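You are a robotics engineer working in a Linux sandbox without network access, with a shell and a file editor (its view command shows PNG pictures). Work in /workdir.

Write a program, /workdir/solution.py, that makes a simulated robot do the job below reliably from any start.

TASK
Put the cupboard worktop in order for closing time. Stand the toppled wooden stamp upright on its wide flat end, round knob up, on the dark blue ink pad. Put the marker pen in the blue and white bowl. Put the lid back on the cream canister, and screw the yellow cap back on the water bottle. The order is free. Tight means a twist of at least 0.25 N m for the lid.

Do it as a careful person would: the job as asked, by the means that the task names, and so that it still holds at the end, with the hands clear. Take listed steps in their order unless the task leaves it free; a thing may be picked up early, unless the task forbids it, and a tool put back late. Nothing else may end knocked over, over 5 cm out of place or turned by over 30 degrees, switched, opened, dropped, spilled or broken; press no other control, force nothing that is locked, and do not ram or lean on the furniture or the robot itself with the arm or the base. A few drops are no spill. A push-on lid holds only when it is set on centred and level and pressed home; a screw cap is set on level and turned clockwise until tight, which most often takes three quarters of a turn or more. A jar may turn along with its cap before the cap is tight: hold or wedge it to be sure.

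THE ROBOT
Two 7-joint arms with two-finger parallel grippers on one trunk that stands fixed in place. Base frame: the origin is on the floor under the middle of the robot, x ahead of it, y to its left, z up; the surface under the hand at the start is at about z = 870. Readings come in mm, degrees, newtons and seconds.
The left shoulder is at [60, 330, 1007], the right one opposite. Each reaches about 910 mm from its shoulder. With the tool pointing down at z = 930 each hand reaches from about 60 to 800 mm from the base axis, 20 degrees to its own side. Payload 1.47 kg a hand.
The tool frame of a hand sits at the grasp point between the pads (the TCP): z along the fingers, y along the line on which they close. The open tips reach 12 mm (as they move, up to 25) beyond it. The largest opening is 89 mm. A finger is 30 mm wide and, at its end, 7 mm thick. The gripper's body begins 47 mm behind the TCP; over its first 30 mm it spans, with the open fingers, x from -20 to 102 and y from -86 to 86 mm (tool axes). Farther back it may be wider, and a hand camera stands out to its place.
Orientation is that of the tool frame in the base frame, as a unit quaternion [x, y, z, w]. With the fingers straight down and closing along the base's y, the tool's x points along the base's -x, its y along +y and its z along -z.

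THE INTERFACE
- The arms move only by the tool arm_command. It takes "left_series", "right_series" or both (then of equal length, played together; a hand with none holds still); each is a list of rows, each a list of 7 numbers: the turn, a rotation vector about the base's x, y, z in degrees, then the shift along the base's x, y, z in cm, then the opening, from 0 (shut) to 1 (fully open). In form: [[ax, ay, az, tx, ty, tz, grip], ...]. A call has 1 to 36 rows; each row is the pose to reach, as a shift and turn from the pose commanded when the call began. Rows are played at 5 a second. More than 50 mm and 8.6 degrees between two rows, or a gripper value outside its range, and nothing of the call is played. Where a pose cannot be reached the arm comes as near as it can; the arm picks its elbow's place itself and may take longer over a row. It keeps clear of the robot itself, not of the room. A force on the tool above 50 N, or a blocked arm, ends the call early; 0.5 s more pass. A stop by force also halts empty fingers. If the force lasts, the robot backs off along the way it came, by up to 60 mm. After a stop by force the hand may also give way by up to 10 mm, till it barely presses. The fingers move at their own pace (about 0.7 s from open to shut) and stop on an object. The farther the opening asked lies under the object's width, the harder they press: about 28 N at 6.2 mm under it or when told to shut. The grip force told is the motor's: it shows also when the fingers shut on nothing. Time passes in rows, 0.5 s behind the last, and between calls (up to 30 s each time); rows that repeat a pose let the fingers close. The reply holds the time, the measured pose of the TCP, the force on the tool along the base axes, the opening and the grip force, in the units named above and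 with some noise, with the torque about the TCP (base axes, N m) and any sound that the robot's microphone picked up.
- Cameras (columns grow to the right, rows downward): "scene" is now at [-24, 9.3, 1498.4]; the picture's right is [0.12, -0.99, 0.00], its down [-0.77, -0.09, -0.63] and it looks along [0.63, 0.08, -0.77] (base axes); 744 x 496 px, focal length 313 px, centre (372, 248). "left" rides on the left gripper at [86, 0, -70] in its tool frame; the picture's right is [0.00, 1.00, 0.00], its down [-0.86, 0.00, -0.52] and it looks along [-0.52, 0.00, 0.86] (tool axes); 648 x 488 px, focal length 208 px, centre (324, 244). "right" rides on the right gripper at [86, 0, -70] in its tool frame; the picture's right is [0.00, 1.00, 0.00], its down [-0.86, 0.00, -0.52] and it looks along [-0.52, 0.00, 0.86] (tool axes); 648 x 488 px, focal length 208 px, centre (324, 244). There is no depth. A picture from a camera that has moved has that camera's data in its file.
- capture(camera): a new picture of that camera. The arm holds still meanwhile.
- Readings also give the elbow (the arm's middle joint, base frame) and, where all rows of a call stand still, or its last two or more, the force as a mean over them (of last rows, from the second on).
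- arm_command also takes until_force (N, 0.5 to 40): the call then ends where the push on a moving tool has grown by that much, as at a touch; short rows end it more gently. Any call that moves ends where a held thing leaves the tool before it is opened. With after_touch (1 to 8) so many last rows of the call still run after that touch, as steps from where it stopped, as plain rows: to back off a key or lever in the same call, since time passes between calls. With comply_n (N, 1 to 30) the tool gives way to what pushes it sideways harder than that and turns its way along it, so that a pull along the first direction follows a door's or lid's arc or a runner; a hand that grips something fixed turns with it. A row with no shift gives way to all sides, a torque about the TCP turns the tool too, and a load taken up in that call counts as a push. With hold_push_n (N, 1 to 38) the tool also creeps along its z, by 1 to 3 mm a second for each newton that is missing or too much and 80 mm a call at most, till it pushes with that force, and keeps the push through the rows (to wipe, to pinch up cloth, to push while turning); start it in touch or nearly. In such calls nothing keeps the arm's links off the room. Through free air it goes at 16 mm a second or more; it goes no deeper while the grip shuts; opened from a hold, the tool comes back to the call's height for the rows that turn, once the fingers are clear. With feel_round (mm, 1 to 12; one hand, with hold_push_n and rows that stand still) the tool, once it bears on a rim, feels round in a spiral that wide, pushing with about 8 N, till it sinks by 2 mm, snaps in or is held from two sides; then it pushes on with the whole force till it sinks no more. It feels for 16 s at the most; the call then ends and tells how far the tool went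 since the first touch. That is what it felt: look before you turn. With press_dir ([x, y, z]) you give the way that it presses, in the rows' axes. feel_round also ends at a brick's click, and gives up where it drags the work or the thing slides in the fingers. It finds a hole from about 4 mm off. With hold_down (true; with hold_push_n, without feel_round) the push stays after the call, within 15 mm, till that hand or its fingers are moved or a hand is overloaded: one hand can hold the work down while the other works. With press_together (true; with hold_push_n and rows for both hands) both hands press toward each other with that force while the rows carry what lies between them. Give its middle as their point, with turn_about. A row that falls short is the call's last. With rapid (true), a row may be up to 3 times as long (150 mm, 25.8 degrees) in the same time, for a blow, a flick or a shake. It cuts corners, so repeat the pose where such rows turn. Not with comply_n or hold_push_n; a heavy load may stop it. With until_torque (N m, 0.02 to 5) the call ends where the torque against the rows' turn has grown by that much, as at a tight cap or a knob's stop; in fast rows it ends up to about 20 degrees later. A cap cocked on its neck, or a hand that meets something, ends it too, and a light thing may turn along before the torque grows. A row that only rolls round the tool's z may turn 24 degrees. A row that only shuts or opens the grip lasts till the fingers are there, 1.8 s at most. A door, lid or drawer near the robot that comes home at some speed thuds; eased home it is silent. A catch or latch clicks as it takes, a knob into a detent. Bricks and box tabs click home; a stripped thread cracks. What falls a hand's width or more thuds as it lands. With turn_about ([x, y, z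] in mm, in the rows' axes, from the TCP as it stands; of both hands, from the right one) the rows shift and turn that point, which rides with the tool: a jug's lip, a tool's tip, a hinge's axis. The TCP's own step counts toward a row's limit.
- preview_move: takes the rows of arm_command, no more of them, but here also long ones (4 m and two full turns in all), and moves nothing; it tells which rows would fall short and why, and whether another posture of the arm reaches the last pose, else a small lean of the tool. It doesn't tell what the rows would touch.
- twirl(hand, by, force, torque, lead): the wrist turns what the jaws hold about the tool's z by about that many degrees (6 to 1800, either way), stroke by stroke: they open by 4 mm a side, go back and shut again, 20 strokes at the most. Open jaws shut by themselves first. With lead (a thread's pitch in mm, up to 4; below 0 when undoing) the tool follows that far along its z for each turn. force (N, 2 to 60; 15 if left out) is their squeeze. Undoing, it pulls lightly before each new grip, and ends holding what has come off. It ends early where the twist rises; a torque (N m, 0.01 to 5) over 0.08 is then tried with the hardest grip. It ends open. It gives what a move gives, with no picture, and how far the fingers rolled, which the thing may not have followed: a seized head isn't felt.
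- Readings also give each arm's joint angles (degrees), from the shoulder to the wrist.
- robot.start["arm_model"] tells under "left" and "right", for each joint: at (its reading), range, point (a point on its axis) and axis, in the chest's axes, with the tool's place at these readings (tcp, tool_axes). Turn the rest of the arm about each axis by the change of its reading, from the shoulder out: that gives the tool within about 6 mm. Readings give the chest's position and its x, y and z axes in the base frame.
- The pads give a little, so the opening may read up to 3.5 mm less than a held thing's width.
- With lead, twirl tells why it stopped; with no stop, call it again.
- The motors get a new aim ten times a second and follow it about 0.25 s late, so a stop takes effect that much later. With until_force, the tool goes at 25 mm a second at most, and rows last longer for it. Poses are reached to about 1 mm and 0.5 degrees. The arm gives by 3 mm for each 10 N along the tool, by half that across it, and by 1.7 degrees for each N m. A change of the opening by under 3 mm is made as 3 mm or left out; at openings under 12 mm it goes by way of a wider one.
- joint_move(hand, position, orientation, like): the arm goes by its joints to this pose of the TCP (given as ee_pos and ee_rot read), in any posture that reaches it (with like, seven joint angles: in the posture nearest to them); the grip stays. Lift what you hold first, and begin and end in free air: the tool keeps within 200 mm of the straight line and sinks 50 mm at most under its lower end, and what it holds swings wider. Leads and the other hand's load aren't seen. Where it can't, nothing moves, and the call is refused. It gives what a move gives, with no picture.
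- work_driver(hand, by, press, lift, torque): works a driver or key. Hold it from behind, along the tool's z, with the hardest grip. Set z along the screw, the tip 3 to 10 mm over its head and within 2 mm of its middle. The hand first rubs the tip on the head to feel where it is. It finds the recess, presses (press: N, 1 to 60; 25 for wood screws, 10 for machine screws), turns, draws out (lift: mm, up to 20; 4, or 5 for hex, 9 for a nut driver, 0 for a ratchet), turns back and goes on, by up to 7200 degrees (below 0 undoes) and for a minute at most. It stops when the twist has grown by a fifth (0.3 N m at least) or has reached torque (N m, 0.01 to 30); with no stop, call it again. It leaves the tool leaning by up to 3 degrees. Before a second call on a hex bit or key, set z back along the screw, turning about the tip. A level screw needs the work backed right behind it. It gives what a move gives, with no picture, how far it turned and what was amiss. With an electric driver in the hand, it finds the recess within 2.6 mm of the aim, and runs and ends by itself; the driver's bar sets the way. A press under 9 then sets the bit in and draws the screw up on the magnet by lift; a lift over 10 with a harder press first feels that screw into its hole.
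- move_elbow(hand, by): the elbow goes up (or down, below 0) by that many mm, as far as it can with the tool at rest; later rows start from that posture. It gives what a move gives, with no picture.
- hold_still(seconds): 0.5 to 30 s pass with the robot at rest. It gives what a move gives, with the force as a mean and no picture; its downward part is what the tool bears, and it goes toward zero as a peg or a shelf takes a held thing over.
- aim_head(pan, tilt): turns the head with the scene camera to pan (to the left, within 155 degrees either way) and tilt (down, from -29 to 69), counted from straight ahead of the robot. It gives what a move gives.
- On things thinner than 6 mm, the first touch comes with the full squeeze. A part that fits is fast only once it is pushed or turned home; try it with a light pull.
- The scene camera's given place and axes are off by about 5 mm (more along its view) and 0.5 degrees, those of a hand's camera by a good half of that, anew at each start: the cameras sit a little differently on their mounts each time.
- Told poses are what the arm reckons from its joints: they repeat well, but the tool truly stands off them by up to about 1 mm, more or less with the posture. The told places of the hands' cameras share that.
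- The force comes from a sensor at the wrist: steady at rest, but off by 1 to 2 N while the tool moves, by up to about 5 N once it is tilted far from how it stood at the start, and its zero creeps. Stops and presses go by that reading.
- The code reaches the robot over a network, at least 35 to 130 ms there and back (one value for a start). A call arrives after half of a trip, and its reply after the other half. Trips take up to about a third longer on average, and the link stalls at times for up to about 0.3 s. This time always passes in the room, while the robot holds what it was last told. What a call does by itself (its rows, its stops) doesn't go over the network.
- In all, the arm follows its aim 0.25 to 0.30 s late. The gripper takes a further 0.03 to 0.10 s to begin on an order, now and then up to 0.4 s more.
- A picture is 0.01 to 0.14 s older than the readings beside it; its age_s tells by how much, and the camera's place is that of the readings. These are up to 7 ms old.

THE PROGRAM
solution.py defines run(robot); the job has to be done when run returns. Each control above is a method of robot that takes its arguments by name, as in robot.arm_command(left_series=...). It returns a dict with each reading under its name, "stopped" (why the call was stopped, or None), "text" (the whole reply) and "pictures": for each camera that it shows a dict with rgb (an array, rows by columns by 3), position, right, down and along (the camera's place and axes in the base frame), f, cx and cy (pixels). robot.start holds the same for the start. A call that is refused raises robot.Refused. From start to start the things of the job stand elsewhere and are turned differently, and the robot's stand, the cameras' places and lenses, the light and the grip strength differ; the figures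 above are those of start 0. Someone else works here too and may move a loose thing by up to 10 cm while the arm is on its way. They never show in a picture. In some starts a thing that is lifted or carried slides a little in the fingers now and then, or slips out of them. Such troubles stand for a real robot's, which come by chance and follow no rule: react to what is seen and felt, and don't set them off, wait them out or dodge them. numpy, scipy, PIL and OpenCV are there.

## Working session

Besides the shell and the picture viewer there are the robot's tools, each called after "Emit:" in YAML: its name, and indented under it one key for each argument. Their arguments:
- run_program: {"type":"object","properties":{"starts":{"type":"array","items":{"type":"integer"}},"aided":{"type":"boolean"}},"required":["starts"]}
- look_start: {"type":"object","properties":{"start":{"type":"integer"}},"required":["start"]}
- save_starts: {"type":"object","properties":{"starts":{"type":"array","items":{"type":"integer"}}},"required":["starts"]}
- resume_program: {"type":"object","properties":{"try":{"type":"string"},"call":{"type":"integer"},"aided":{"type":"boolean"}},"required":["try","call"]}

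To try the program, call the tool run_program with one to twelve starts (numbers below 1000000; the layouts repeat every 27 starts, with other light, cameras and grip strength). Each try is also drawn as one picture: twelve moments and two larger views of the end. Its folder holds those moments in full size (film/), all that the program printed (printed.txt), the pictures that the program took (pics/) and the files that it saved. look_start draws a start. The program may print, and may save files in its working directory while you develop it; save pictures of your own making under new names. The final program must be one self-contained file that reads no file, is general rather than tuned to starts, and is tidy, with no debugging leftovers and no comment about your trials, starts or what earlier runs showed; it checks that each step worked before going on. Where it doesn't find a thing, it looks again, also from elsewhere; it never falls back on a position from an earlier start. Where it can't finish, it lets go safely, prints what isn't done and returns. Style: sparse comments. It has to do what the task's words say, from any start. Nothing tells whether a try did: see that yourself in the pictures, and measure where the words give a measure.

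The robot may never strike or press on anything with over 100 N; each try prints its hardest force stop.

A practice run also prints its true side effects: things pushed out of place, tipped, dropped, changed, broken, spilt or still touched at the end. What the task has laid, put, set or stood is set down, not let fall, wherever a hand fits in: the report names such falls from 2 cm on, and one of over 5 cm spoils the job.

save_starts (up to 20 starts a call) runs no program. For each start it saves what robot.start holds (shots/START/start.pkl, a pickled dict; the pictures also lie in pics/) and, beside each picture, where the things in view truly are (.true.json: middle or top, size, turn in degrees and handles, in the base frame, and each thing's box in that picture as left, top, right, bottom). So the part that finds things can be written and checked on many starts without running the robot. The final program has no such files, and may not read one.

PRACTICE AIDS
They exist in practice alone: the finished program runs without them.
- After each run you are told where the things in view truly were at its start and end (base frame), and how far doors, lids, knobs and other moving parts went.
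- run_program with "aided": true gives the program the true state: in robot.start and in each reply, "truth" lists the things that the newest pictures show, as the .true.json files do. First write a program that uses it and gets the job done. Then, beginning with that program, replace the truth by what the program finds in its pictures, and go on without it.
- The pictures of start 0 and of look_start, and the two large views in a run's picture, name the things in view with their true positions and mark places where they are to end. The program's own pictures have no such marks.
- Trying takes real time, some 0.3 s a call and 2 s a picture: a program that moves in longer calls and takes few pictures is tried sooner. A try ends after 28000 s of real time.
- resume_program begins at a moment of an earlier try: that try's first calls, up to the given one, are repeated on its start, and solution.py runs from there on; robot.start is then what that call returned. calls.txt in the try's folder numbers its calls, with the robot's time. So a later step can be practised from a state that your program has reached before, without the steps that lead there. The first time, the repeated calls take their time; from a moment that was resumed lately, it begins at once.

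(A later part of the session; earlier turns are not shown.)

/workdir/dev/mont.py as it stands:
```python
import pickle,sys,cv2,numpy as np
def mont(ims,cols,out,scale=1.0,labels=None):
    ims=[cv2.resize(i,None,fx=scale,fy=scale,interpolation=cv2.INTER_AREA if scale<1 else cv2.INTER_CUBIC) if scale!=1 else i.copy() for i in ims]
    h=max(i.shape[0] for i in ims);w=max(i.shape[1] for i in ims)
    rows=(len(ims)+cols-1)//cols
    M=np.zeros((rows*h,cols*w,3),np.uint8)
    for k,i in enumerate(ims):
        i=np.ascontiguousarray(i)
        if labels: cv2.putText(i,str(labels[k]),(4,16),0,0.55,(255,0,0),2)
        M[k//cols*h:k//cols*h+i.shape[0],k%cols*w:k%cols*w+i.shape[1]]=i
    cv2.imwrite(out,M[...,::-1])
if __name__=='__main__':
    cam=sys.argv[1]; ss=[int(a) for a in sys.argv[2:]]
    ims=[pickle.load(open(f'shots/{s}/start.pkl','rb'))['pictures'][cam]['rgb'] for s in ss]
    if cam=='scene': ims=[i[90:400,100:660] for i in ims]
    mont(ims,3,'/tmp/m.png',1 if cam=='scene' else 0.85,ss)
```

View /tmp/m.png

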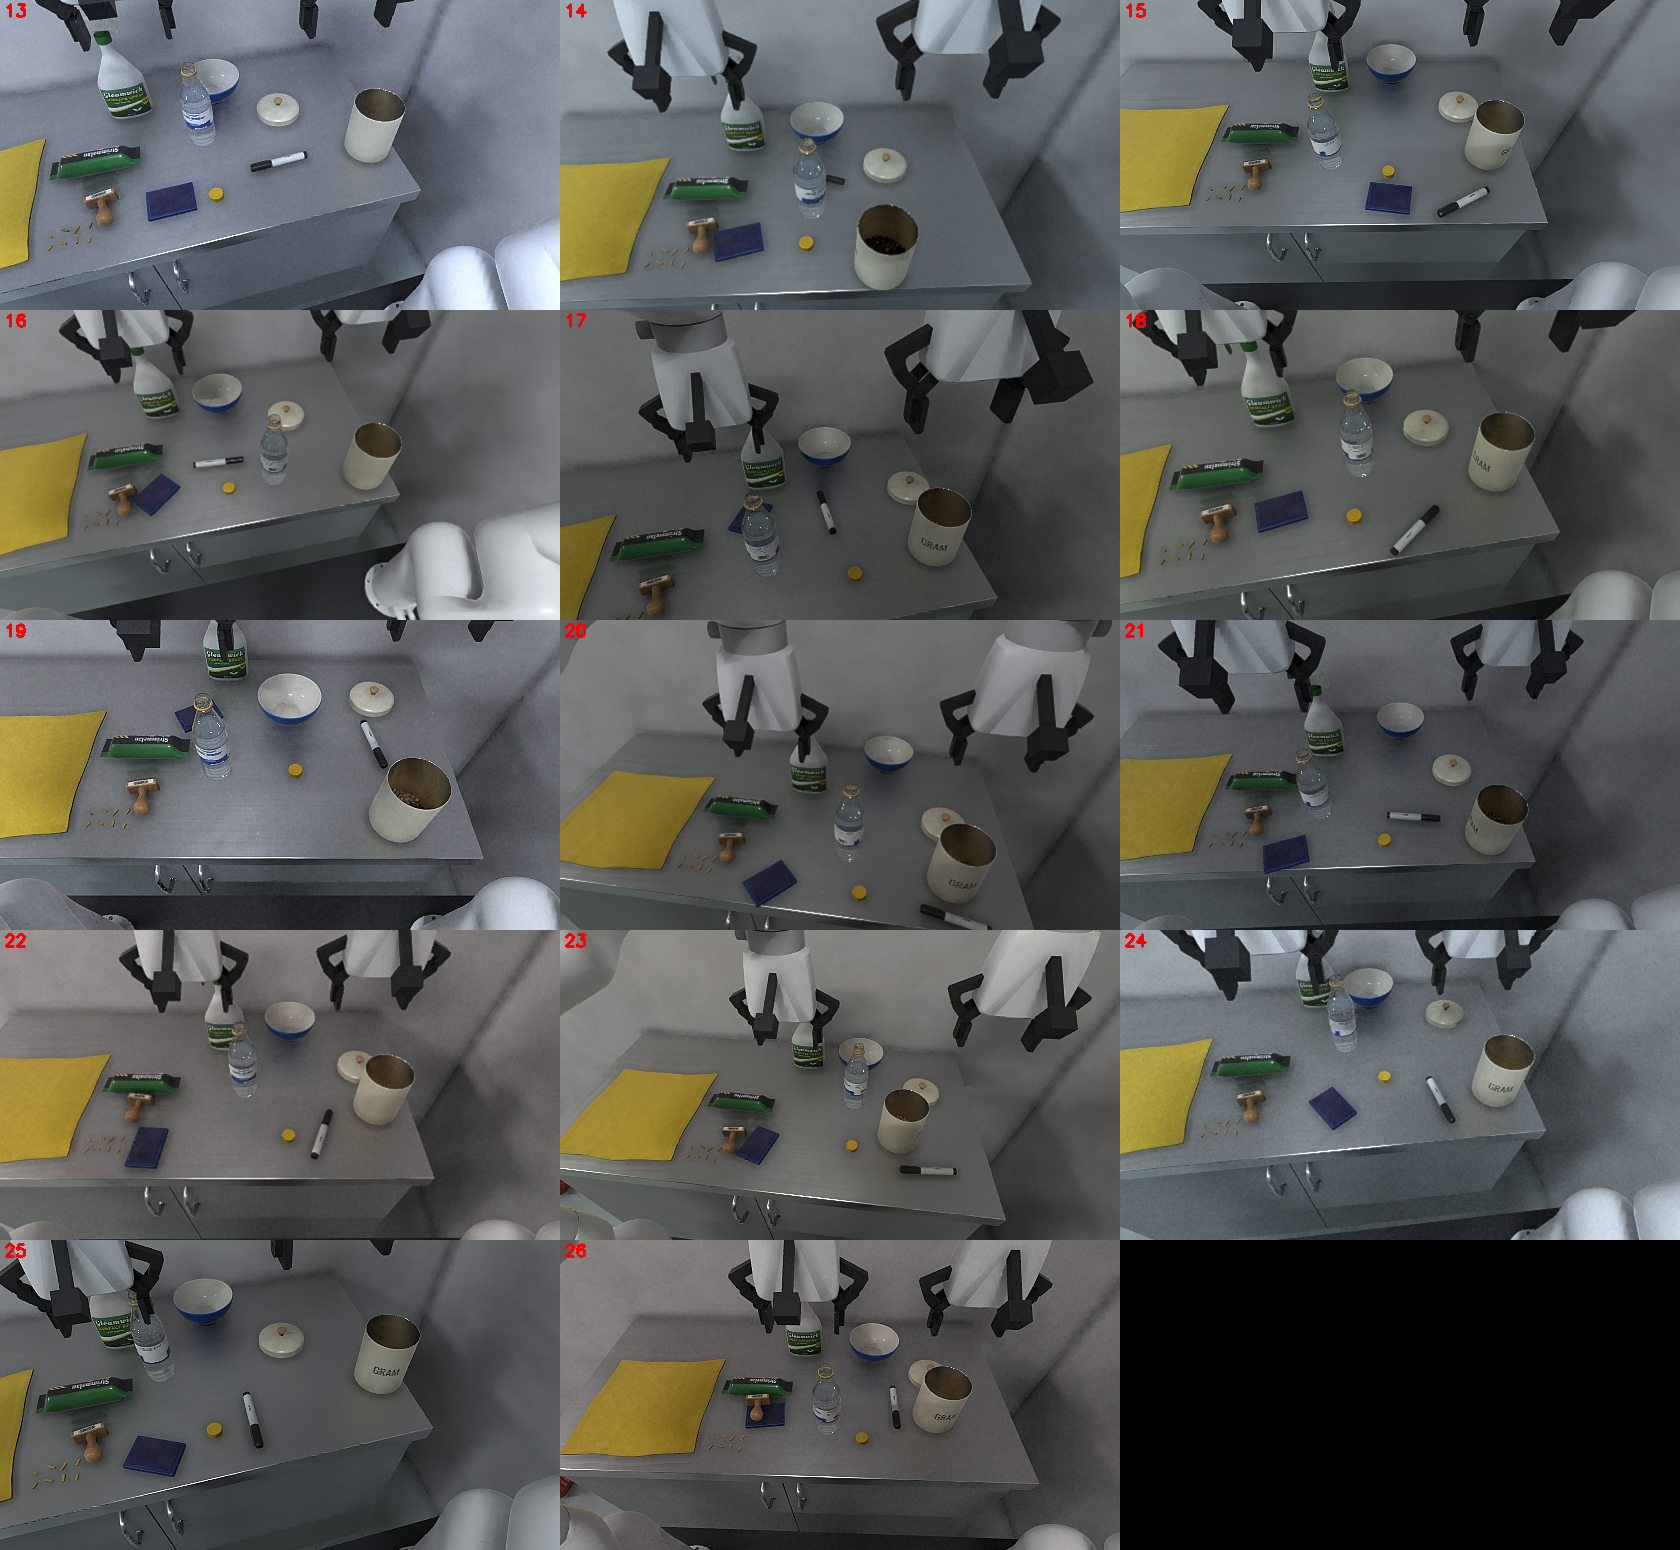

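```bash
cd /workdir; cat > dev/base.py <<'E'
import numpy as np, pickle, time, cv2
from scipy.spatial.transform import Rotation as Rot

def unit(v):
    v=np.asarray(v,float); return v/np.linalg.norm(v)
def rz(a): return Rot.from_euler('z',a,degrees=True).as_matrix()
def ry(a): return Rot.from_euler('y',a,degrees=True).as_matrix()
def rx(a): return Rot.from_euler('x',a,degrees=True).as_matrix()
DOWN=np.diag([-1.,1,-1])
class Rig:
    def __init__(s,robot):
        s.r=robot; s.last=robot.start; s.cmd={}; s.grip={}; s.log=[]
        for h in('left','right'):
            s.cmd[h]=s.pose(h); s.grip[h]=min(1,s.last[h+'_opening']/88.7)
    def pose(s,h): return np.array(s.last[h+'_ee_pos'],float),Rot.from_quat(s.last[h+'_ee_rot']).as_matrix()
    def take(s,r):
        if 'left_ee_pos' in r: s.last=r
        return r
    def move(s,h,p=None,R=None,g=None,step=40,turn=8,hold=0,**kw):
        p0,R0=s.cmd[h]; p=p0 if p is None else np.array(p,float); R=R0 if R is None else R
        g=s.grip[h] if g is None else g
        rv=Rot.from_matrix(R@R0.T).as_rotvec(degrees=True); d=p-p0
        n=int(max(1,np.ceil(np.linalg.norm(d)/step),np.ceil(np.linalg.norm(rv)/turn)))
        if n+hold>36:
            s.move(h,p0+d/2,Rot.from_rotvec(rv/2,degrees=True).as_matrix()@R0,g,step,turn,0,**kw)
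            if s.last['stopped']: return s.last
            return s.move(h,p,R,g,step,turn,hold,**kw)
        rows=[[*map(float,rv*k/n),*map(float,d*k/n/10),float(g)] for k in range(1,n+1)]
        rows+=[rows[-1]]*hold
        r=s.take(s.r.arm_command(**{h+'_series':rows},**kw))
        s.grip[h]=g
        pm,Rm=s.pose(h)
        s.cmd[h]=(p,R)
        if r['stopped'] or np.linalg.norm(pm-p)>6 or kw.get('hold_push_n'): s.cmd[h]=(pm,Rm)
        return r
    def jm(s,h,p,R,**kw):
        r=s.take(s.r.joint_move(hand=h,position=list(map(float,p)),orientation=list(map(float,Rot.from_matrix(R).as_quat())),**kw))
        s.cmd[h]=s.pose(h); return r
    def cap(s,c,tag=''):
        r=s.take(s.r.capture(camera=c)); pic=dict(r['pictures'][c]); pic['cam']=c; pic['tag']=tag
        pic['read']={k:v for k,v in s.last.items() if k not in('pictures','text')}
        s.log.append(pic); return pic
    def save(s): pickle.dump(s.log,open('log.pkl','wb'))
    def show(s,h,t=''):
        L=s.last; print(t,h,'t',L['time'],L[h+'_ee_pos'],'F',L[h+'_force'],'T',L[h+'_wrist_torque'],'op',L[h+'_opening'],L[h+'_finger_force'],'q',L[h+'_joint angles'],L['stopped'])
E
cat > dev/e1.py <<'E'
def run(robot):
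    g=Rig(robot)
    print([k for k in dir(robot) if not k.startswith('_')])
    t=time.time()
    r=g.move('left',[319,265,1100]); print(r['text']); print(r.keys(), r['pictures'].keys(), time.time()-t)
    t=time.time();g.cap('left','stamp hi'); print(g.last['text'],time.time()-t)
    g.move('left',[319,265,960]); g.cap('left','stamp lo'); g.show('left')
    g.move('left',[319,265,940],rz(90)@DOWN); g.cap('left','stamp lo 90'); g.show('left')
    g.cap('scene','')
    g.move('left',[319,265,1200],DOWN)
    g.move('right',[404,1,1180]); g.cap('right','bottle'); g.show('right')
    g.move('right',[404,1,1130]); g.cap('right','bottle lo'); g.cap('scene')
    g.move('right',[268,-20,1180]); g.cap('right','cap')
    g.move('right',[277,-162,1180]); g.move('right',[277,-162,1080]); g.cap('right','can')
    g.move('right',[488,-250,1100]); g.move('right',[488,-250,960]); g.cap('right','lid')
    g.move('right',[448,-368,1000]); g.cap('right','pen')
    g.move('right',[690,-239,1050]); g.cap('right','bowl'); g.show('right')
    r=robot.preview_move(right_series=[[0,0,0,20,0,0,1],[0,0,0,40,0,0,1]]); print(r)
    r=robot.preview_move(right_series=[[0,0,0,-20,0,0,1]]); print(r)
    g.move('right',[400,-300,1200])
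    g.save()
E
cat dev/base.py dev/e1.py > solution.py
```

```text
(no output)
```

Emit:
run_program:
  starts: [0]
  aided: true

```text
start 0: the program ran to its end; ended at 27 s after 28 calls; force stops 0; side effects: none; picture: runs/003_start0/film.png
truly, at the start (base frame, mm): rubber stamp middle [319.0, 265.0, 886.0], turned 100.0 degrees; ink pad middle [305.0, 153.0, 876.0], turned -38.0 degrees; water bottle middle [404.0, 1.0, 976.0], turned 59.0 degrees; canister middle [277.0, -162.0, 937.0], turned -107.0 degrees; marker pen middle [448.0, -368.0, 879.0], turned 174.0 degrees; cereal bowl middle [704.0, -239.0, 904.0], turned -23.0 degrees; spray bottle trigger middle [588.0, 157.0, 1095.0], turned to -0.0 degrees (shut 0.0, open 20.0); spray bottle middle [588.0, 121.0, 1005.0], turned -90.0 degrees; roll of bin bags middle [444.0, 280.0, 896.0], turned 90.0 degrees; lid middle [268.0, -50.0, 876.0], turned 90.0 degrees; lid middle [488.0, -250.0, 892.0], turned 90.0 degrees; sev crumb middle [296.0, 294.0, 872.0], turned 157.0 degrees; sev crumb middle [264.0, 294.0, 872.0], turned 168.0 degrees; sev crumb middle [293.0, 320.0, 872.0], turned 149.0 degrees; sev crumb middle [269.0, 318.0, 872.0], turned 180.0 degrees; sev crumb middle [298.0, 342.0, 872.0], turned -117.0 degrees
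truly, at the end (base frame, mm): rubber stamp middle [319.0, 265.0, 886.0], turned 100.0 degrees; ink pad middle [305.0, 153.0, 876.0], turned -38.0 degrees; water bottle middle [404.0, 1.0, 976.0], turned 59.0 degrees; canister middle [277.0, -162.0, 937.0], turned -107.0 degrees; marker pen middle [448.0, -368.0, 879.0], turned 174.0 degrees; cereal bowl middle [704.0, -239.0, 904.0], turned -23.0 degrees; spray bottle trigger middle [588.0, 157.0, 1095.0], turned to -0.0 degrees (shut 0.0, open 20.0); lid middle [488.0, -250.0, 892.0], turned 90.0 degrees; roll of bin bags middle [444.0, 280.0, 896.0], turned 90.0 degrees; sev crumb middle [296.0, 294.0, 872.0], turned 157.0 degrees; sev crumb middle [293.0, 320.0, 872.0], turned 149.0 degrees; sev crumb middle [264.0, 294.0, 872.0], turned 168.0 degrees; sev crumb middle [269.0, 318.0, 872.0], turned 180.0 degrees; sev crumb middle [298.0, 342.0, 872.0], turned -117.0 degrees; sev crumb middle [270.0, 343.0, 872.0], turned -114.0 degrees; sev crumb middle [292.0, 369.0, 872.0], turned -129.0 degrees
truly, parts that move: spray bottle trigger turns from 0 (shut) to 20 (open) degrees: -0 at the start, -0 to -0 on the way, -0 at the end
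{}}
{'stopped': None, 'text': 'every row is in reach', 'every row is in reach': '', 'truth': [{'name': 'rubber stamp', 'centre': [319.0, 265.0, 886.0], 'size': [62.0, 32.0, 78.0], 'yaw': 100.0, 'tilt': 89, 'foot_top_z': [869.0, 902.0], 'handles': [[298.0, 261.0, 886.0]]}, {'name': 'ink pad', 'centre': [305.0, 153.0, 876.0], 'size': [100.0, 70.0, 13.0], 'yaw': -38.0, 'tilt': 0, 'foot_top_z': [870.0, 883.0]}, {'name': 'water bottle', 'centre': [404.0, 1.0, 976.0], 'size': [64.0, 64.0, 213.0], 'yaw': 59.0, 'tilt': 0, 'foot_top_z': [870.0, 1083.0]}, {'name': 'canister', 'centre': [277.0, -162.0, 937.0], 'size': [106.0, 106.0, 135.0], 'yaw': -107.0, 'tilt': 0, 'foot_top_z': [870.0, 1005.0]}, {'name': 'marker pen', 'centre': [448.0, -368.0, 879.0], 'size': [135.0, 20.0, 18.0], 'yaw': 174.0, 'tilt': 0, 'foot_top_z': [870.0, 888.0]}, {'name': 'cereal bowl', 'centre': [704.0, -239.0, 904.0], 'size': [150.0, 148.0, 68.0], 'yaw': -23.0, 'tilt': 0, 'foot_top_z': [870.0, 938.0]}, {'name': 'lid', 'centre': [488.0, -250.0, 892.0], 'size': [112.0, 112.0, 44.0], 'yaw': 90.0, 'tilt': 0, 'foot_top_z': [870.0, 914.0], 'handles': [[488.0, -250.0, 909.0]]}, {'name': 'spray bottle trigger', 'centre': [588.0, 157.0, 1095.0], 'handles': [[588.0, 164.0, 1090.0]], 'moves': 'turns', 'axis': [-1.0, 0.0, 0.0], 'pivot': [588.0, 153.0, 1118.0], 'now': -0.0, 'shut_open': [0.0, 20.0]}, {'name': 'roll of bin bags', 'centre': [444.0, 280.0, 896.0], 'size': [190.0, 50.0, 53.0], 'yaw': 90.0, 'tilt': 2, 'foot_top_z': [869.0, 924.0]}, {'name': 'sev crumb', 'centre': [296.0, 294.0, 872.0], 'size': [14.0, 4.0, 4.0], 'yaw': 157.0, 'tilt': 0, 'foot_top_z': [870.0, 874.0]}, {'name': 'sev crumb', 'centre': [293.0, 320.0, 872.0], 'size': [17.0, 4.0, 4.0], 'yaw': 149.0, 'tilt': 0, 'foot_top_z': [870.0, 874.0]}, {'name':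 'sev crumb', 'centre': [264.0, 294.0, 872.0], 'size': [11.0, 4.0, 4.0], 'yaw': 168.0, 'tilt': 0, 'foot_top_z': [870.0, 874.0]}, {'name': 'sev crumb', 'centre': [269.0, 318.0, 872.0], 'size': [15.0, 4.0, 4.0], 'yaw': 180.0, 'tilt': 0, 'foot_top_z': [870.0, 874.0]}, {'name': 'sev crumb', 'centre': [298.0, 342.0, 872.0], 'size': [15.0, 4.0, 4.0], 'yaw': -117.0, 'tilt': 0, 'foot_top_z': [870.0, 874.0]}, {'name': 'sev crumb', 'centre': [270.0, 343.0, 872.0], 'size': [16.0, 4.0, 4.0], 'yaw': -114.0, 'tilt': 0, 'foot_top_z': [870.0, 874.0]}, {'name': 'sev crumb', 'centre': [292.0, 369.0, 872.0], 'size': [11.0, 4.0, 4.0], 'yaw': -129.0, 'tilt': 0, 'foot_top_z': [870.0, 874.0]}], 'pictures': {}}
```

```bash
cd /workdir; ls runs/003_start0 runs/003_start0/pics | head -60; cut -c1-420 runs/003_start0/printed.txt | head -70; head -5 runs/003_start0/calls.txt | cut -c1-300
```

```text
runs/003_start0:
calls.txt
film
film.png
log.pkl
pics
printed.txt
solution.py

runs/003_start0/pics:
000_left.json
000_left.png
000_right.json
000_right.png
000_scene.json
000_scene.png
002_left.json
002_left.png
004_left.json
004_left.png
007_left.json
007_left.png
008_scene.json
008_scene.png
011_right.json
011_right.png
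014_right.json
014_right.png
015_scene.json
015_scene.png
017_right.json
017_right.png
020_right.json
020_right.png
024_right.json
024_right.png
026_right.json
026_right.png
029_right.json
029_right.png
['Refused', 'start']
time: 1.7
left_ee_pos: [318.4, 264.8, 1099.8]
left_ee_rot: [0.0, 1.0, -0.001, 0.001]
left_force: [0.3, -0.3, 0.4]
left_wrist_torque: [0.05, 0.05, -0.01]
left_opening: 88.7
left_finger_force: 0.0
left_joint angles: [32.5, -41.8, -11.4, 129.5, -7.5, 91.6, -156.3]
left_elbow: [-66.8, 423.1, 1260.1]
right_ee_pos: [319.0, -227.3, 1233.6]
right_ee_rot: [0.0, 1.0, 0.0, 0.0]
right_force: [0.3, 0.3, -0.1]
right_wrist_torque: [-0.05, 0.04, -0.01]
right_opening: 88.7
right_finger_force: 0.0
right_joint angles: [69.2, -33.9, -25.1, 97.4, -14.9, 113.2, -138.1]
right_elbow: [37.0, -454.0, 1277.0]
left joints allow a turn about the tool's z of: [110.0, -360.0]
chest position: [-0.1, 0.0, 1007.1]
chest axes: [[1.0, 0.0001, 0.0], [-0.0001, 1.0, 0.0], [0.0, 0.0, 1.0]]
head pan, tilt: [6.8, 50.7]
dict_keys(['stopped', 'text', 'time', 'left_ee_pos', 'left_ee_rot', 'left_force', 'left_wrist_torque', 'left_opening', 'left_finger_force', 'left_joint angles', 'left_elbow', 'right_ee_pos', 'right_ee_rot', 'right_force', 'right_wrist_torque', 'right_opening', 'right_finger_force', 'right_joint angles', 'right_elbow', "left joints allow a turn about the tool's z of", 'chest position', 'chest axes', 'head pan, tilt', 
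time: 1.7
left_ee_pos: [318.4, 264.8, 1099.8]
left_ee_rot: [0.0, 1.0, -0.001, 0.001]
left_force: [0.3, -0.3, 0.4]
left_wrist_torque: [0.05, 0.05, -0.01]
left_opening: 88.7
left_finger_force: 0.0
left_joint angles: [32.5, -41.8, -11.4, 129.5, -7.5, 91.6, -156.3]
left_elbow: [-66.8, 423.1, 1260.1]
right_ee_pos: [319.0, -227.3, 1233.6]
right_ee_rot: [0.0, 1.0, 0.0, 0.0]
right_force: [0.3, 0.3, -0.1]
right_wrist_torque: [-0.05, 0.04, -0.01]
right_opening: 88.7
right_finger_force: 0.0
right_joint angles: [69.2, -33.9, -25.1, 97.4, -14.9, 113.2, -138.1]
right_elbow: [37.0, -454.0, 1277.0]
left joints allow a turn about the tool's z of: [110.0, -360.0]
chest position: [-0.1, 0.0, 1007.1]
chest axes: [[1.0, 0.0001, 0.0], [-0.0001, 1.0, 0.0], [0.0, 0.0, 1.0]]
head pan, tilt: [6.8, 50.7] 0.6185452938079834
 left t 3.2 [319.0, 265.1, 960.0] F [0.4, 0.1, 0.3] T [-0.03, 0.06, -0.01] op 88.7 0.1 q [31.8, -43.1, -15.0, 153.0, -10.9, 69.6, -155.5] None
 left t 6.2 [319.7, 264.9, 940.2] F [0.0, 0.0, 0.0] T [0.0, 0.0, 0.0] op 88.7 0.0 q [10.4, -40.5, 3.3, 155.8, 2.4, 64.9, -77.9] None
 right t 11.2 [403.9, 1.0, 1180.3] F [0.2, -0.1, 0.3] T [0.01, 0.01, -0.01] op 88.7 0.1 q [70.8, 5.3, -29.3, 75.9, 2.6, 99.5, -137.9] None
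 right t 24.0 [689.9, -240.5, 1049.9] F [0.2, 0.0, -0.1] T [-0.01, 0.03, 0.01] op 88.7 0.2 q [162.7, -48.7, -119.1, 47.9, -41.8, 99.9, -156.1] None
{'stopped': None, 'text': 'right hand would fall short: row 1, 2 (row 1: joint 1 at its end (1 is at the shoulder); short by 180.0 mm and 0.0 degrees; no clear posture reaches the last pose from here)', 'right hand would fall short': 'row 1, 2 (row 1: joint 1 at its end (1 is at the shoulder); short by 180.0 mm and 0.0 degrees; no clear posture reaches the last pose from here)', 'truth': [{'name': 'rubber stamp', 'ce
{'stopped': None, 'text': 'every row is in reach', 'every row is in reach': '', 'truth': [{'name': 'rubber stamp', 'centre': [319.0, 265.0, 886.0], 'size': [62.0, 32.0, 78.0], 'yaw': 100.0, 'tilt': 89, 'foot_top_z': [869.0, 902.0], 'handles': [[298.0, 261.0, 886.0]]}, {'name': 'ink pad', 'centre': [305.0, 153.0, 876.0], 'size': [100.0, 70.0, 13.0], 'yaw': -38.0, 'tilt': 0, 'foot_top_z': [870.0, 883.0]}, {'name': 'wat
1 1.7 s arm_command
2 1.8 s capture
3 3.2 s arm_command
4 3.2 s capture
5 6.2 s arm_command
```

```bash
cd /workdir; cat > dev/vl.py <<'E'
import pickle,sys
sys.path.insert(0,'/workdir/dev')
from mont import mont
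L=pickle.load(open(sys.argv[1]+'/log.pkl','rb'))
ix=[int(a) for a in sys.argv[3:]] or range(len(L))
mont([L[i]['rgb'] for i in ix],3 if len(ix)>4 else 2,'/tmp/m.png',float(sys.argv[2]),[f"{i} {L[i]['tag']}" for i in ix])
E
python3 dev/vl.py runs/003_start0 0.85
```

```text
(no output)
```

View /tmp/m.png

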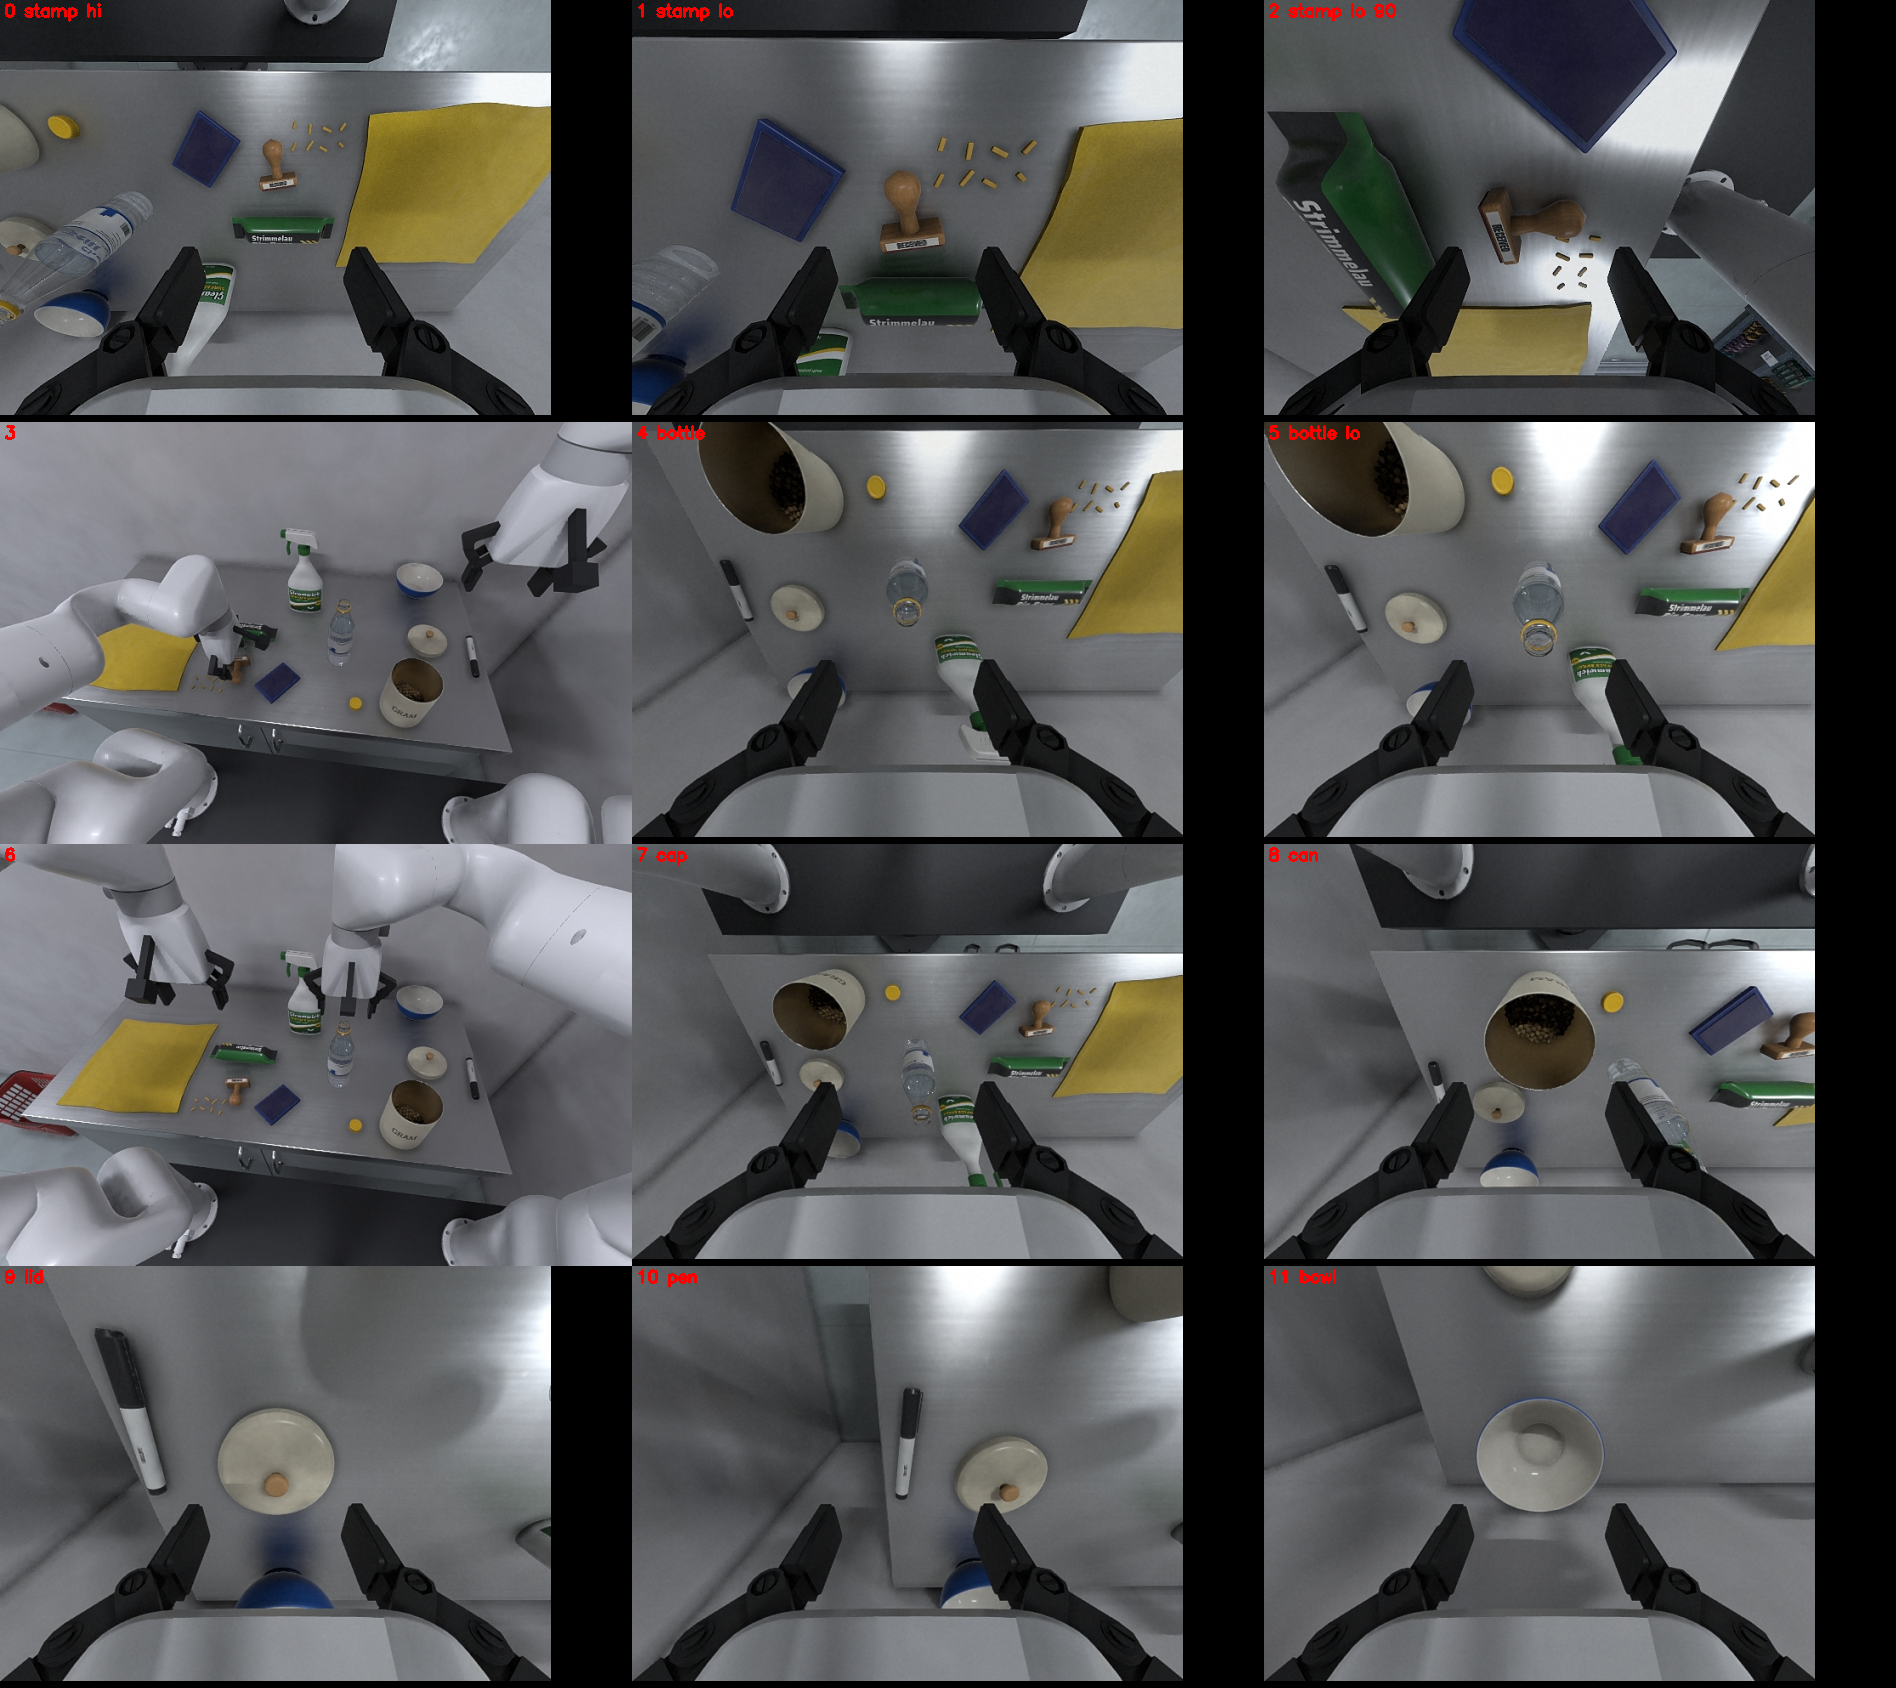

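```bash
cd /workdir; python3 - <<'E'
import pickle,sys,cv2
sys.path.insert(0,'dev')
from mont import mont
L=pickle.load(open('runs/003_start0/log.pkl','rb'))
def c(i,x,y,r): return cv2.resize(L[i]['rgb'][y-r:y+r,x-r:x+r],(450,450),interpolation=cv2.INTER_CUBIC)
mont([c(1,325,245,65),c(2,315,262,75),c(5,322,235,55),c(4,322,205,50),c(9,324,230,75),c(10,435,245,62),c(8,410,185,25),c(11,324,222,85),c(8,324,215,80)],3,'/tmp/m.png')
E
```

```text
(no output)
```

View /tmp/m.png

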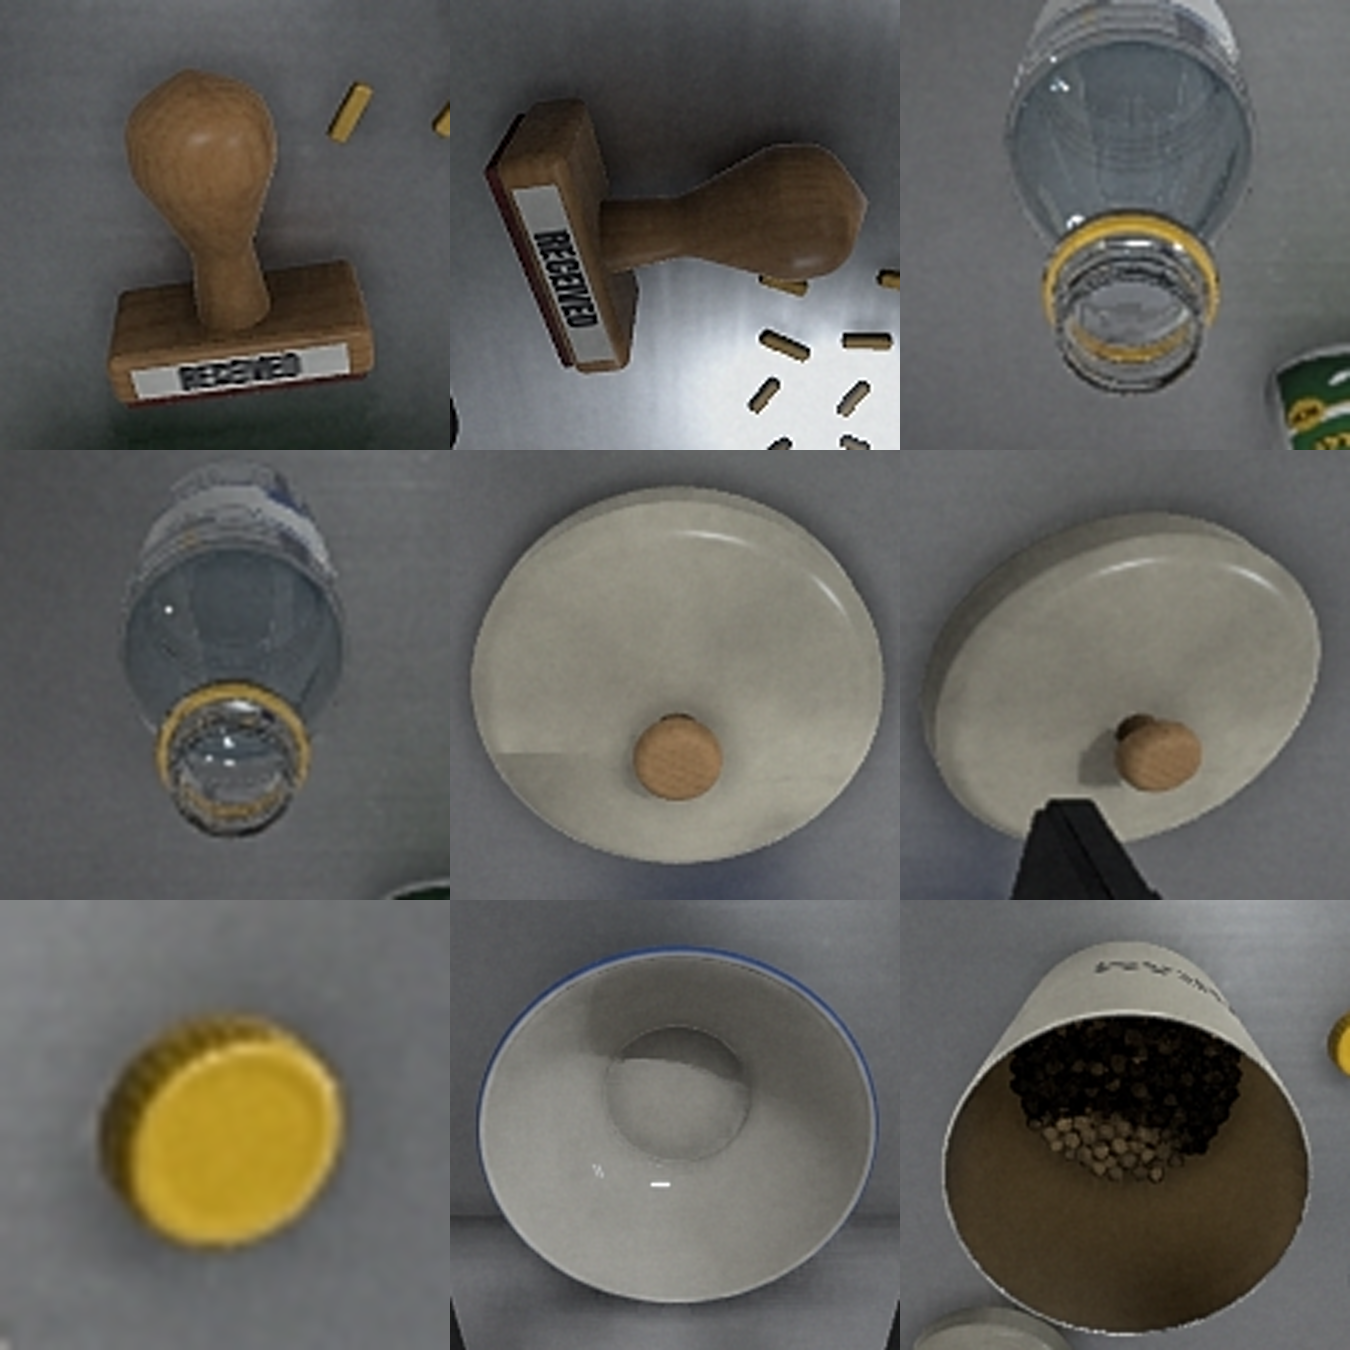

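```bash
cd /workdir; cat > dev/geo.py <<'E'
import numpy as np
def proj(p,P):
    d=np.asarray(P,float)-p['position']; z=d@p['along']
    return np.stack([p['cx']+p['f']*(d@p['right'])/z,p['cy']+p['f']*(d@p['down'])/z],-1)
def ray(p,u,v):
    return p['along']+(u-p['cx'])/p['f']*p['right']+(v-p['cy'])/p['f']*p['down']
def hit(p,u,v,z):
    r=ray(p,u,v); return p['position']+r*(z-p['position'][2])/r[2]
def tri(obs):
    A=0;b=0
    for p,u,v in obs:
        r=ray(p,u,v); r=r/np.linalg.norm(r); M=np.eye(3)-np.outer(r,r); A=A+M;b=b+M@p['position']
    return np.linalg.solve(A,b)
E
python3 - <<'E'
import pickle,sys,cv2
sys.path.insert(0,'dev')
from geo import *
np.set_printoptions(precision=1,suppress=True)
L=pickle.load(open('runs/003_start0/log.pkl','rb'))
for l in L:
    if l['cam']!='scene': print(l['tag'],l['read'][l['cam']+'_ee_pos'],l['read'][l['cam']+'_joint angles'],l['read'][l['cam']+'_elbow'])
k=0.85
print('back right corner',hit(L[11],(1448-1264)/k,(1484-1266)/k,870),hit(L[10],(893-632)/k,(1586-1266)/k,870))
print('front right corner',hit(L[7],(708-632)/k,(954-844)/k,870))
print('room corner floor',hit(L[10],(843-632)/k,(1443-1266)/k,0), 'wall base',hit(L[10],(700-632)/k,(1500-1266)/k,0))
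# vertical room corner from two views
r1=ray(L[10],(640-632)/k,(1572-1266)/k); r2=ray(L[11],(1264-1264)/k,(1480-1266)/k)
for p,r in((L[10],r1),(L[11],r2)):
    for X in (810,850,900): print(X,p['position']+r*(X-p['position'][0])/r[0])
for s in range(0,40,3):
    st=pickle.load(open(f'shots/{s}/start.pkl','rb')); P=st['pictures']
    print(s,P['scene']['f'],P['left']['f'],P['right']['f'],P['scene']['position'],np.array(st['left_ee_pos']),np.array(st['right_ee_pos']),st['left_ee_rot'],st['head pan, tilt'],P['left']['position']-st['left_ee_pos'],P['left']['along'].round(2)*100,st['chest position'])
E
```

```text
stamp hi [318.4, 264.8, 1099.8] [32.5, -41.8, -11.4, 129.5, -7.5, 91.6, -156.3] [-66.8, 423.1, 1260.1]
stamp lo [319.0, 265.1, 960.0] [31.8, -43.1, -15.0, 153.0, -10.9, 69.6, -155.5] [-70.9, 427.1, 1256.1]
stamp lo 90 [319.7, 264.9, 940.2] [10.4, -40.5, 3.3, 155.8, 2.4, 64.9, -77.9] [-88.2, 353.9, 1264.0]
bottle [403.9, 1.0, 1180.3] [70.8, 5.3, -29.3, 75.9, 2.6, 99.5, -137.9] [107.9, -270.0, 1295.0]
bottle lo [403.2, 1.3, 1129.9] [71.2, 1.4, -27.7, 88.7, 0.7, 90.1, -136.5] [99.9, -287.1, 1299.1]
cap [267.7, -20.6, 1180.3] [80.1, -17.6, -18.3, 98.4, -5.6, 98.1, -118.3] [69.0, -373.1, 1301.1]
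can [277.3, -162.6, 1079.5] [74.2, -44.9, -23.1, 131.9, -16.1, 90.6, -122.8] [33.0, -502.0, 1249.0]
lid [487.9, -250.5, 960.2] [82.8, -16.5, -67.4, 124.1, -17.0, 63.7, -155.9] [99.9, -398.8, 1294.0]
pen [447.8, -367.7, 999.9] [64.3, -35.5, -57.1, 126.9, -30.0, 76.2, -159.5] [36.1, -481.1, 1262.1]
bowl [689.9, -240.5, 1049.9] [162.7, -48.7, -119.1, 47.9, -41.8, 99.9, -156.1] [299.8, -357.0, 1180.9]
back right corner [ 775.4 -397.7  870. ] [ 766.6 -398.7  870. ]
front right corner [ 196.7 -396.5  870. ]
room corner floor [ 781.7 -777.9    0. ] wall base [ 1249.8 -1975.6     0. ]
810 [  810.  -1049.1   813.4]
850 [  850.  -1109.8   790.5]
900 [  900.  -1185.6   762. ]
810 [ 810.  -829.2  804.2]
850 [ 850.  -943.1  743. ]
900 [  900.  -1085.5   666.5]
0 313.4 207.7 207.7 [ -24.     9.3 1498.4] [ 378.6   99.  1194. ] [ 319.  -227.4 1233.6] [0.0, 1.0, 0.0, 0.0] [6.8, 50.7] [-85.6  -1.   69.7] [ 52.  -0. -86.] [-0.1, 0.0, 1007.1]
3 312.2 207.7 207.7 [ -21.4  -28.  1509.1] [ 460.2   49.8 1254.4] [ 283.8 -270.7 1227.8] [0.0, 1.0, 0.0, 0.0] [-19.2, 43.3] [-86.   -1.2  69.4] [ 52.  -0. -86.] [-0.1, 0.3, 1007.1]
6 364.6 207.7 207.7 [ -18.     3.1 1506.8] [ 311.7   74.  1286.2] [ 277.6 -160.4 1301.7] [0.0, 1.0, 0.0, 0.0] [2.1, 44.8] [-85.9   0.9  69.8] [ 52.   0. -86.] [0.0, -0.0, 1007.0]
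9 373.5 207.7 207.7 [ -18.9   10.4 1506.5] [ 296.   122.1 1275.3] [ 285.6 -145.9 1288.1] [-0.001, 1.0, 0.0, 0.0] [7.2, 45.1] [-86.5   0.8  69.8] [ 52.   0. -86.] [-0.1, 0.1, 1007.0]
12 320.9 207.7 207.7 [ -17.2   -5.3 1505.4] [ 335.7  201.6 1232. ] [ 369.8 -129.5 1193.7] [0.0, 1.0, 0.0, 0.0] [-3.6, 45.0] [-85.6  -0.1  69.7] [ 52.   0. -86.] [0.0, 0.1, 1007.1]
15 304.9 207.7 207.7 [ -26.2   -0.6 1494.8] [ 300.2  111.9 1260.5] [ 285.  -146.4 1303.7] [0.0, 1.0, -0.001, 0.0] [-0.4, 53.5] [-85.6  -0.2  69.9] [ 52.   0. -86.] [-0.1, 0.1, 1007.0]
18 350.7 207.7 207.7 [ -25.7  -13.2 1496.9] [ 375.3  111.6 1230.7] [ 261.8 -184.2 1306.9] [0.0, 1.0, 0.0, 0.0] [-9.8, 51.9] [-85.4   0.4  70. ] [ 52.  -0. -86.] [0.1, 0.2, 1007.2]
21 290.4 207.7 207.7 [ -22.5   -2.  1499.8] [ 286.5  142.1 1295.2] [ 347.4 -180.5 1265.3] [0.001, 1.0, 0.0, 0.0] [-1.5, 49.7] [-86.8  -0.5  69.7] [ 52.  -0. -86.] [-0.0, -0.2, 1006.9]
24 321.5 207.7 207.7 [ -25.9   -8.4 1495.7] [ 307.6   90.5 1284.1] [ 354.4 -166.4 1238.1] [0.0, 1.0, 0.001, 0.0] [-6.3, 52.7] [-86.5  -0.8  69.8] [ 52.   0. -86.] [0.0, 0.0, 1007.0]
27 278.1 207.7 207.7 [ -18.2  -10.5 1507.7] [ 530.7   58.4 1193.9] [ 324.7 -218.5 1246.2] [0.0, 1.0, 0.0, 0.0] [-7.1, 44.2] [-85.6   0.7  69.8] [ 52.   0. -86.] [-0.2, 0.1, 1006.9]
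30 342.8 207.7 207.7 [ -27.2  -17.3 1496. ] [ 461.    40.5 1227.1] [ 264.4 -288.8 1277.8] [-0.001, 1.0, 0.0, 0.001] [-13.0, 52.5] [-86.4   1.   69.5] [ 52.   0. -85.] [-0.2, -0.0, 1007.0]
33 288.5 207.7 207.7 [ -21.2   20.4 1505.8] [ 310.5   77.5 1245.9] [ 328.  -213.3 1241.1] [0.0, 1.0, 0.001, -0.001] [14.2, 45.5] [-85.2  -0.2  69.8] [ 52.   0. -86.] [0.0, -0.1, 1007.0]
36 337.2 207.7 207.7 [ -19.9   -6.5 1504.2] [ 303.6  102.9 1259.7] [ 341.  -192.5 1244.3] [-0.001, 1.0, 0.0, 0.0] [-4.5, 46.7] [-85.8  -1.2  69.8] [ 52.   0. -86.] [0.1, 0.1, 1007.0]
39 296.1 207.7 207.7 [ -24.4   29.2 1504.9] [ 282.7  150.9 1282.9] [ 306.   -95.3 1285.9] [0.0, 1.0, 0.0, 0.0] [20.6, 46.1] [-86.3  -0.6  69.8] [ 52.  -0. -86.] [-0.0, 0.0, 1007.2]
```

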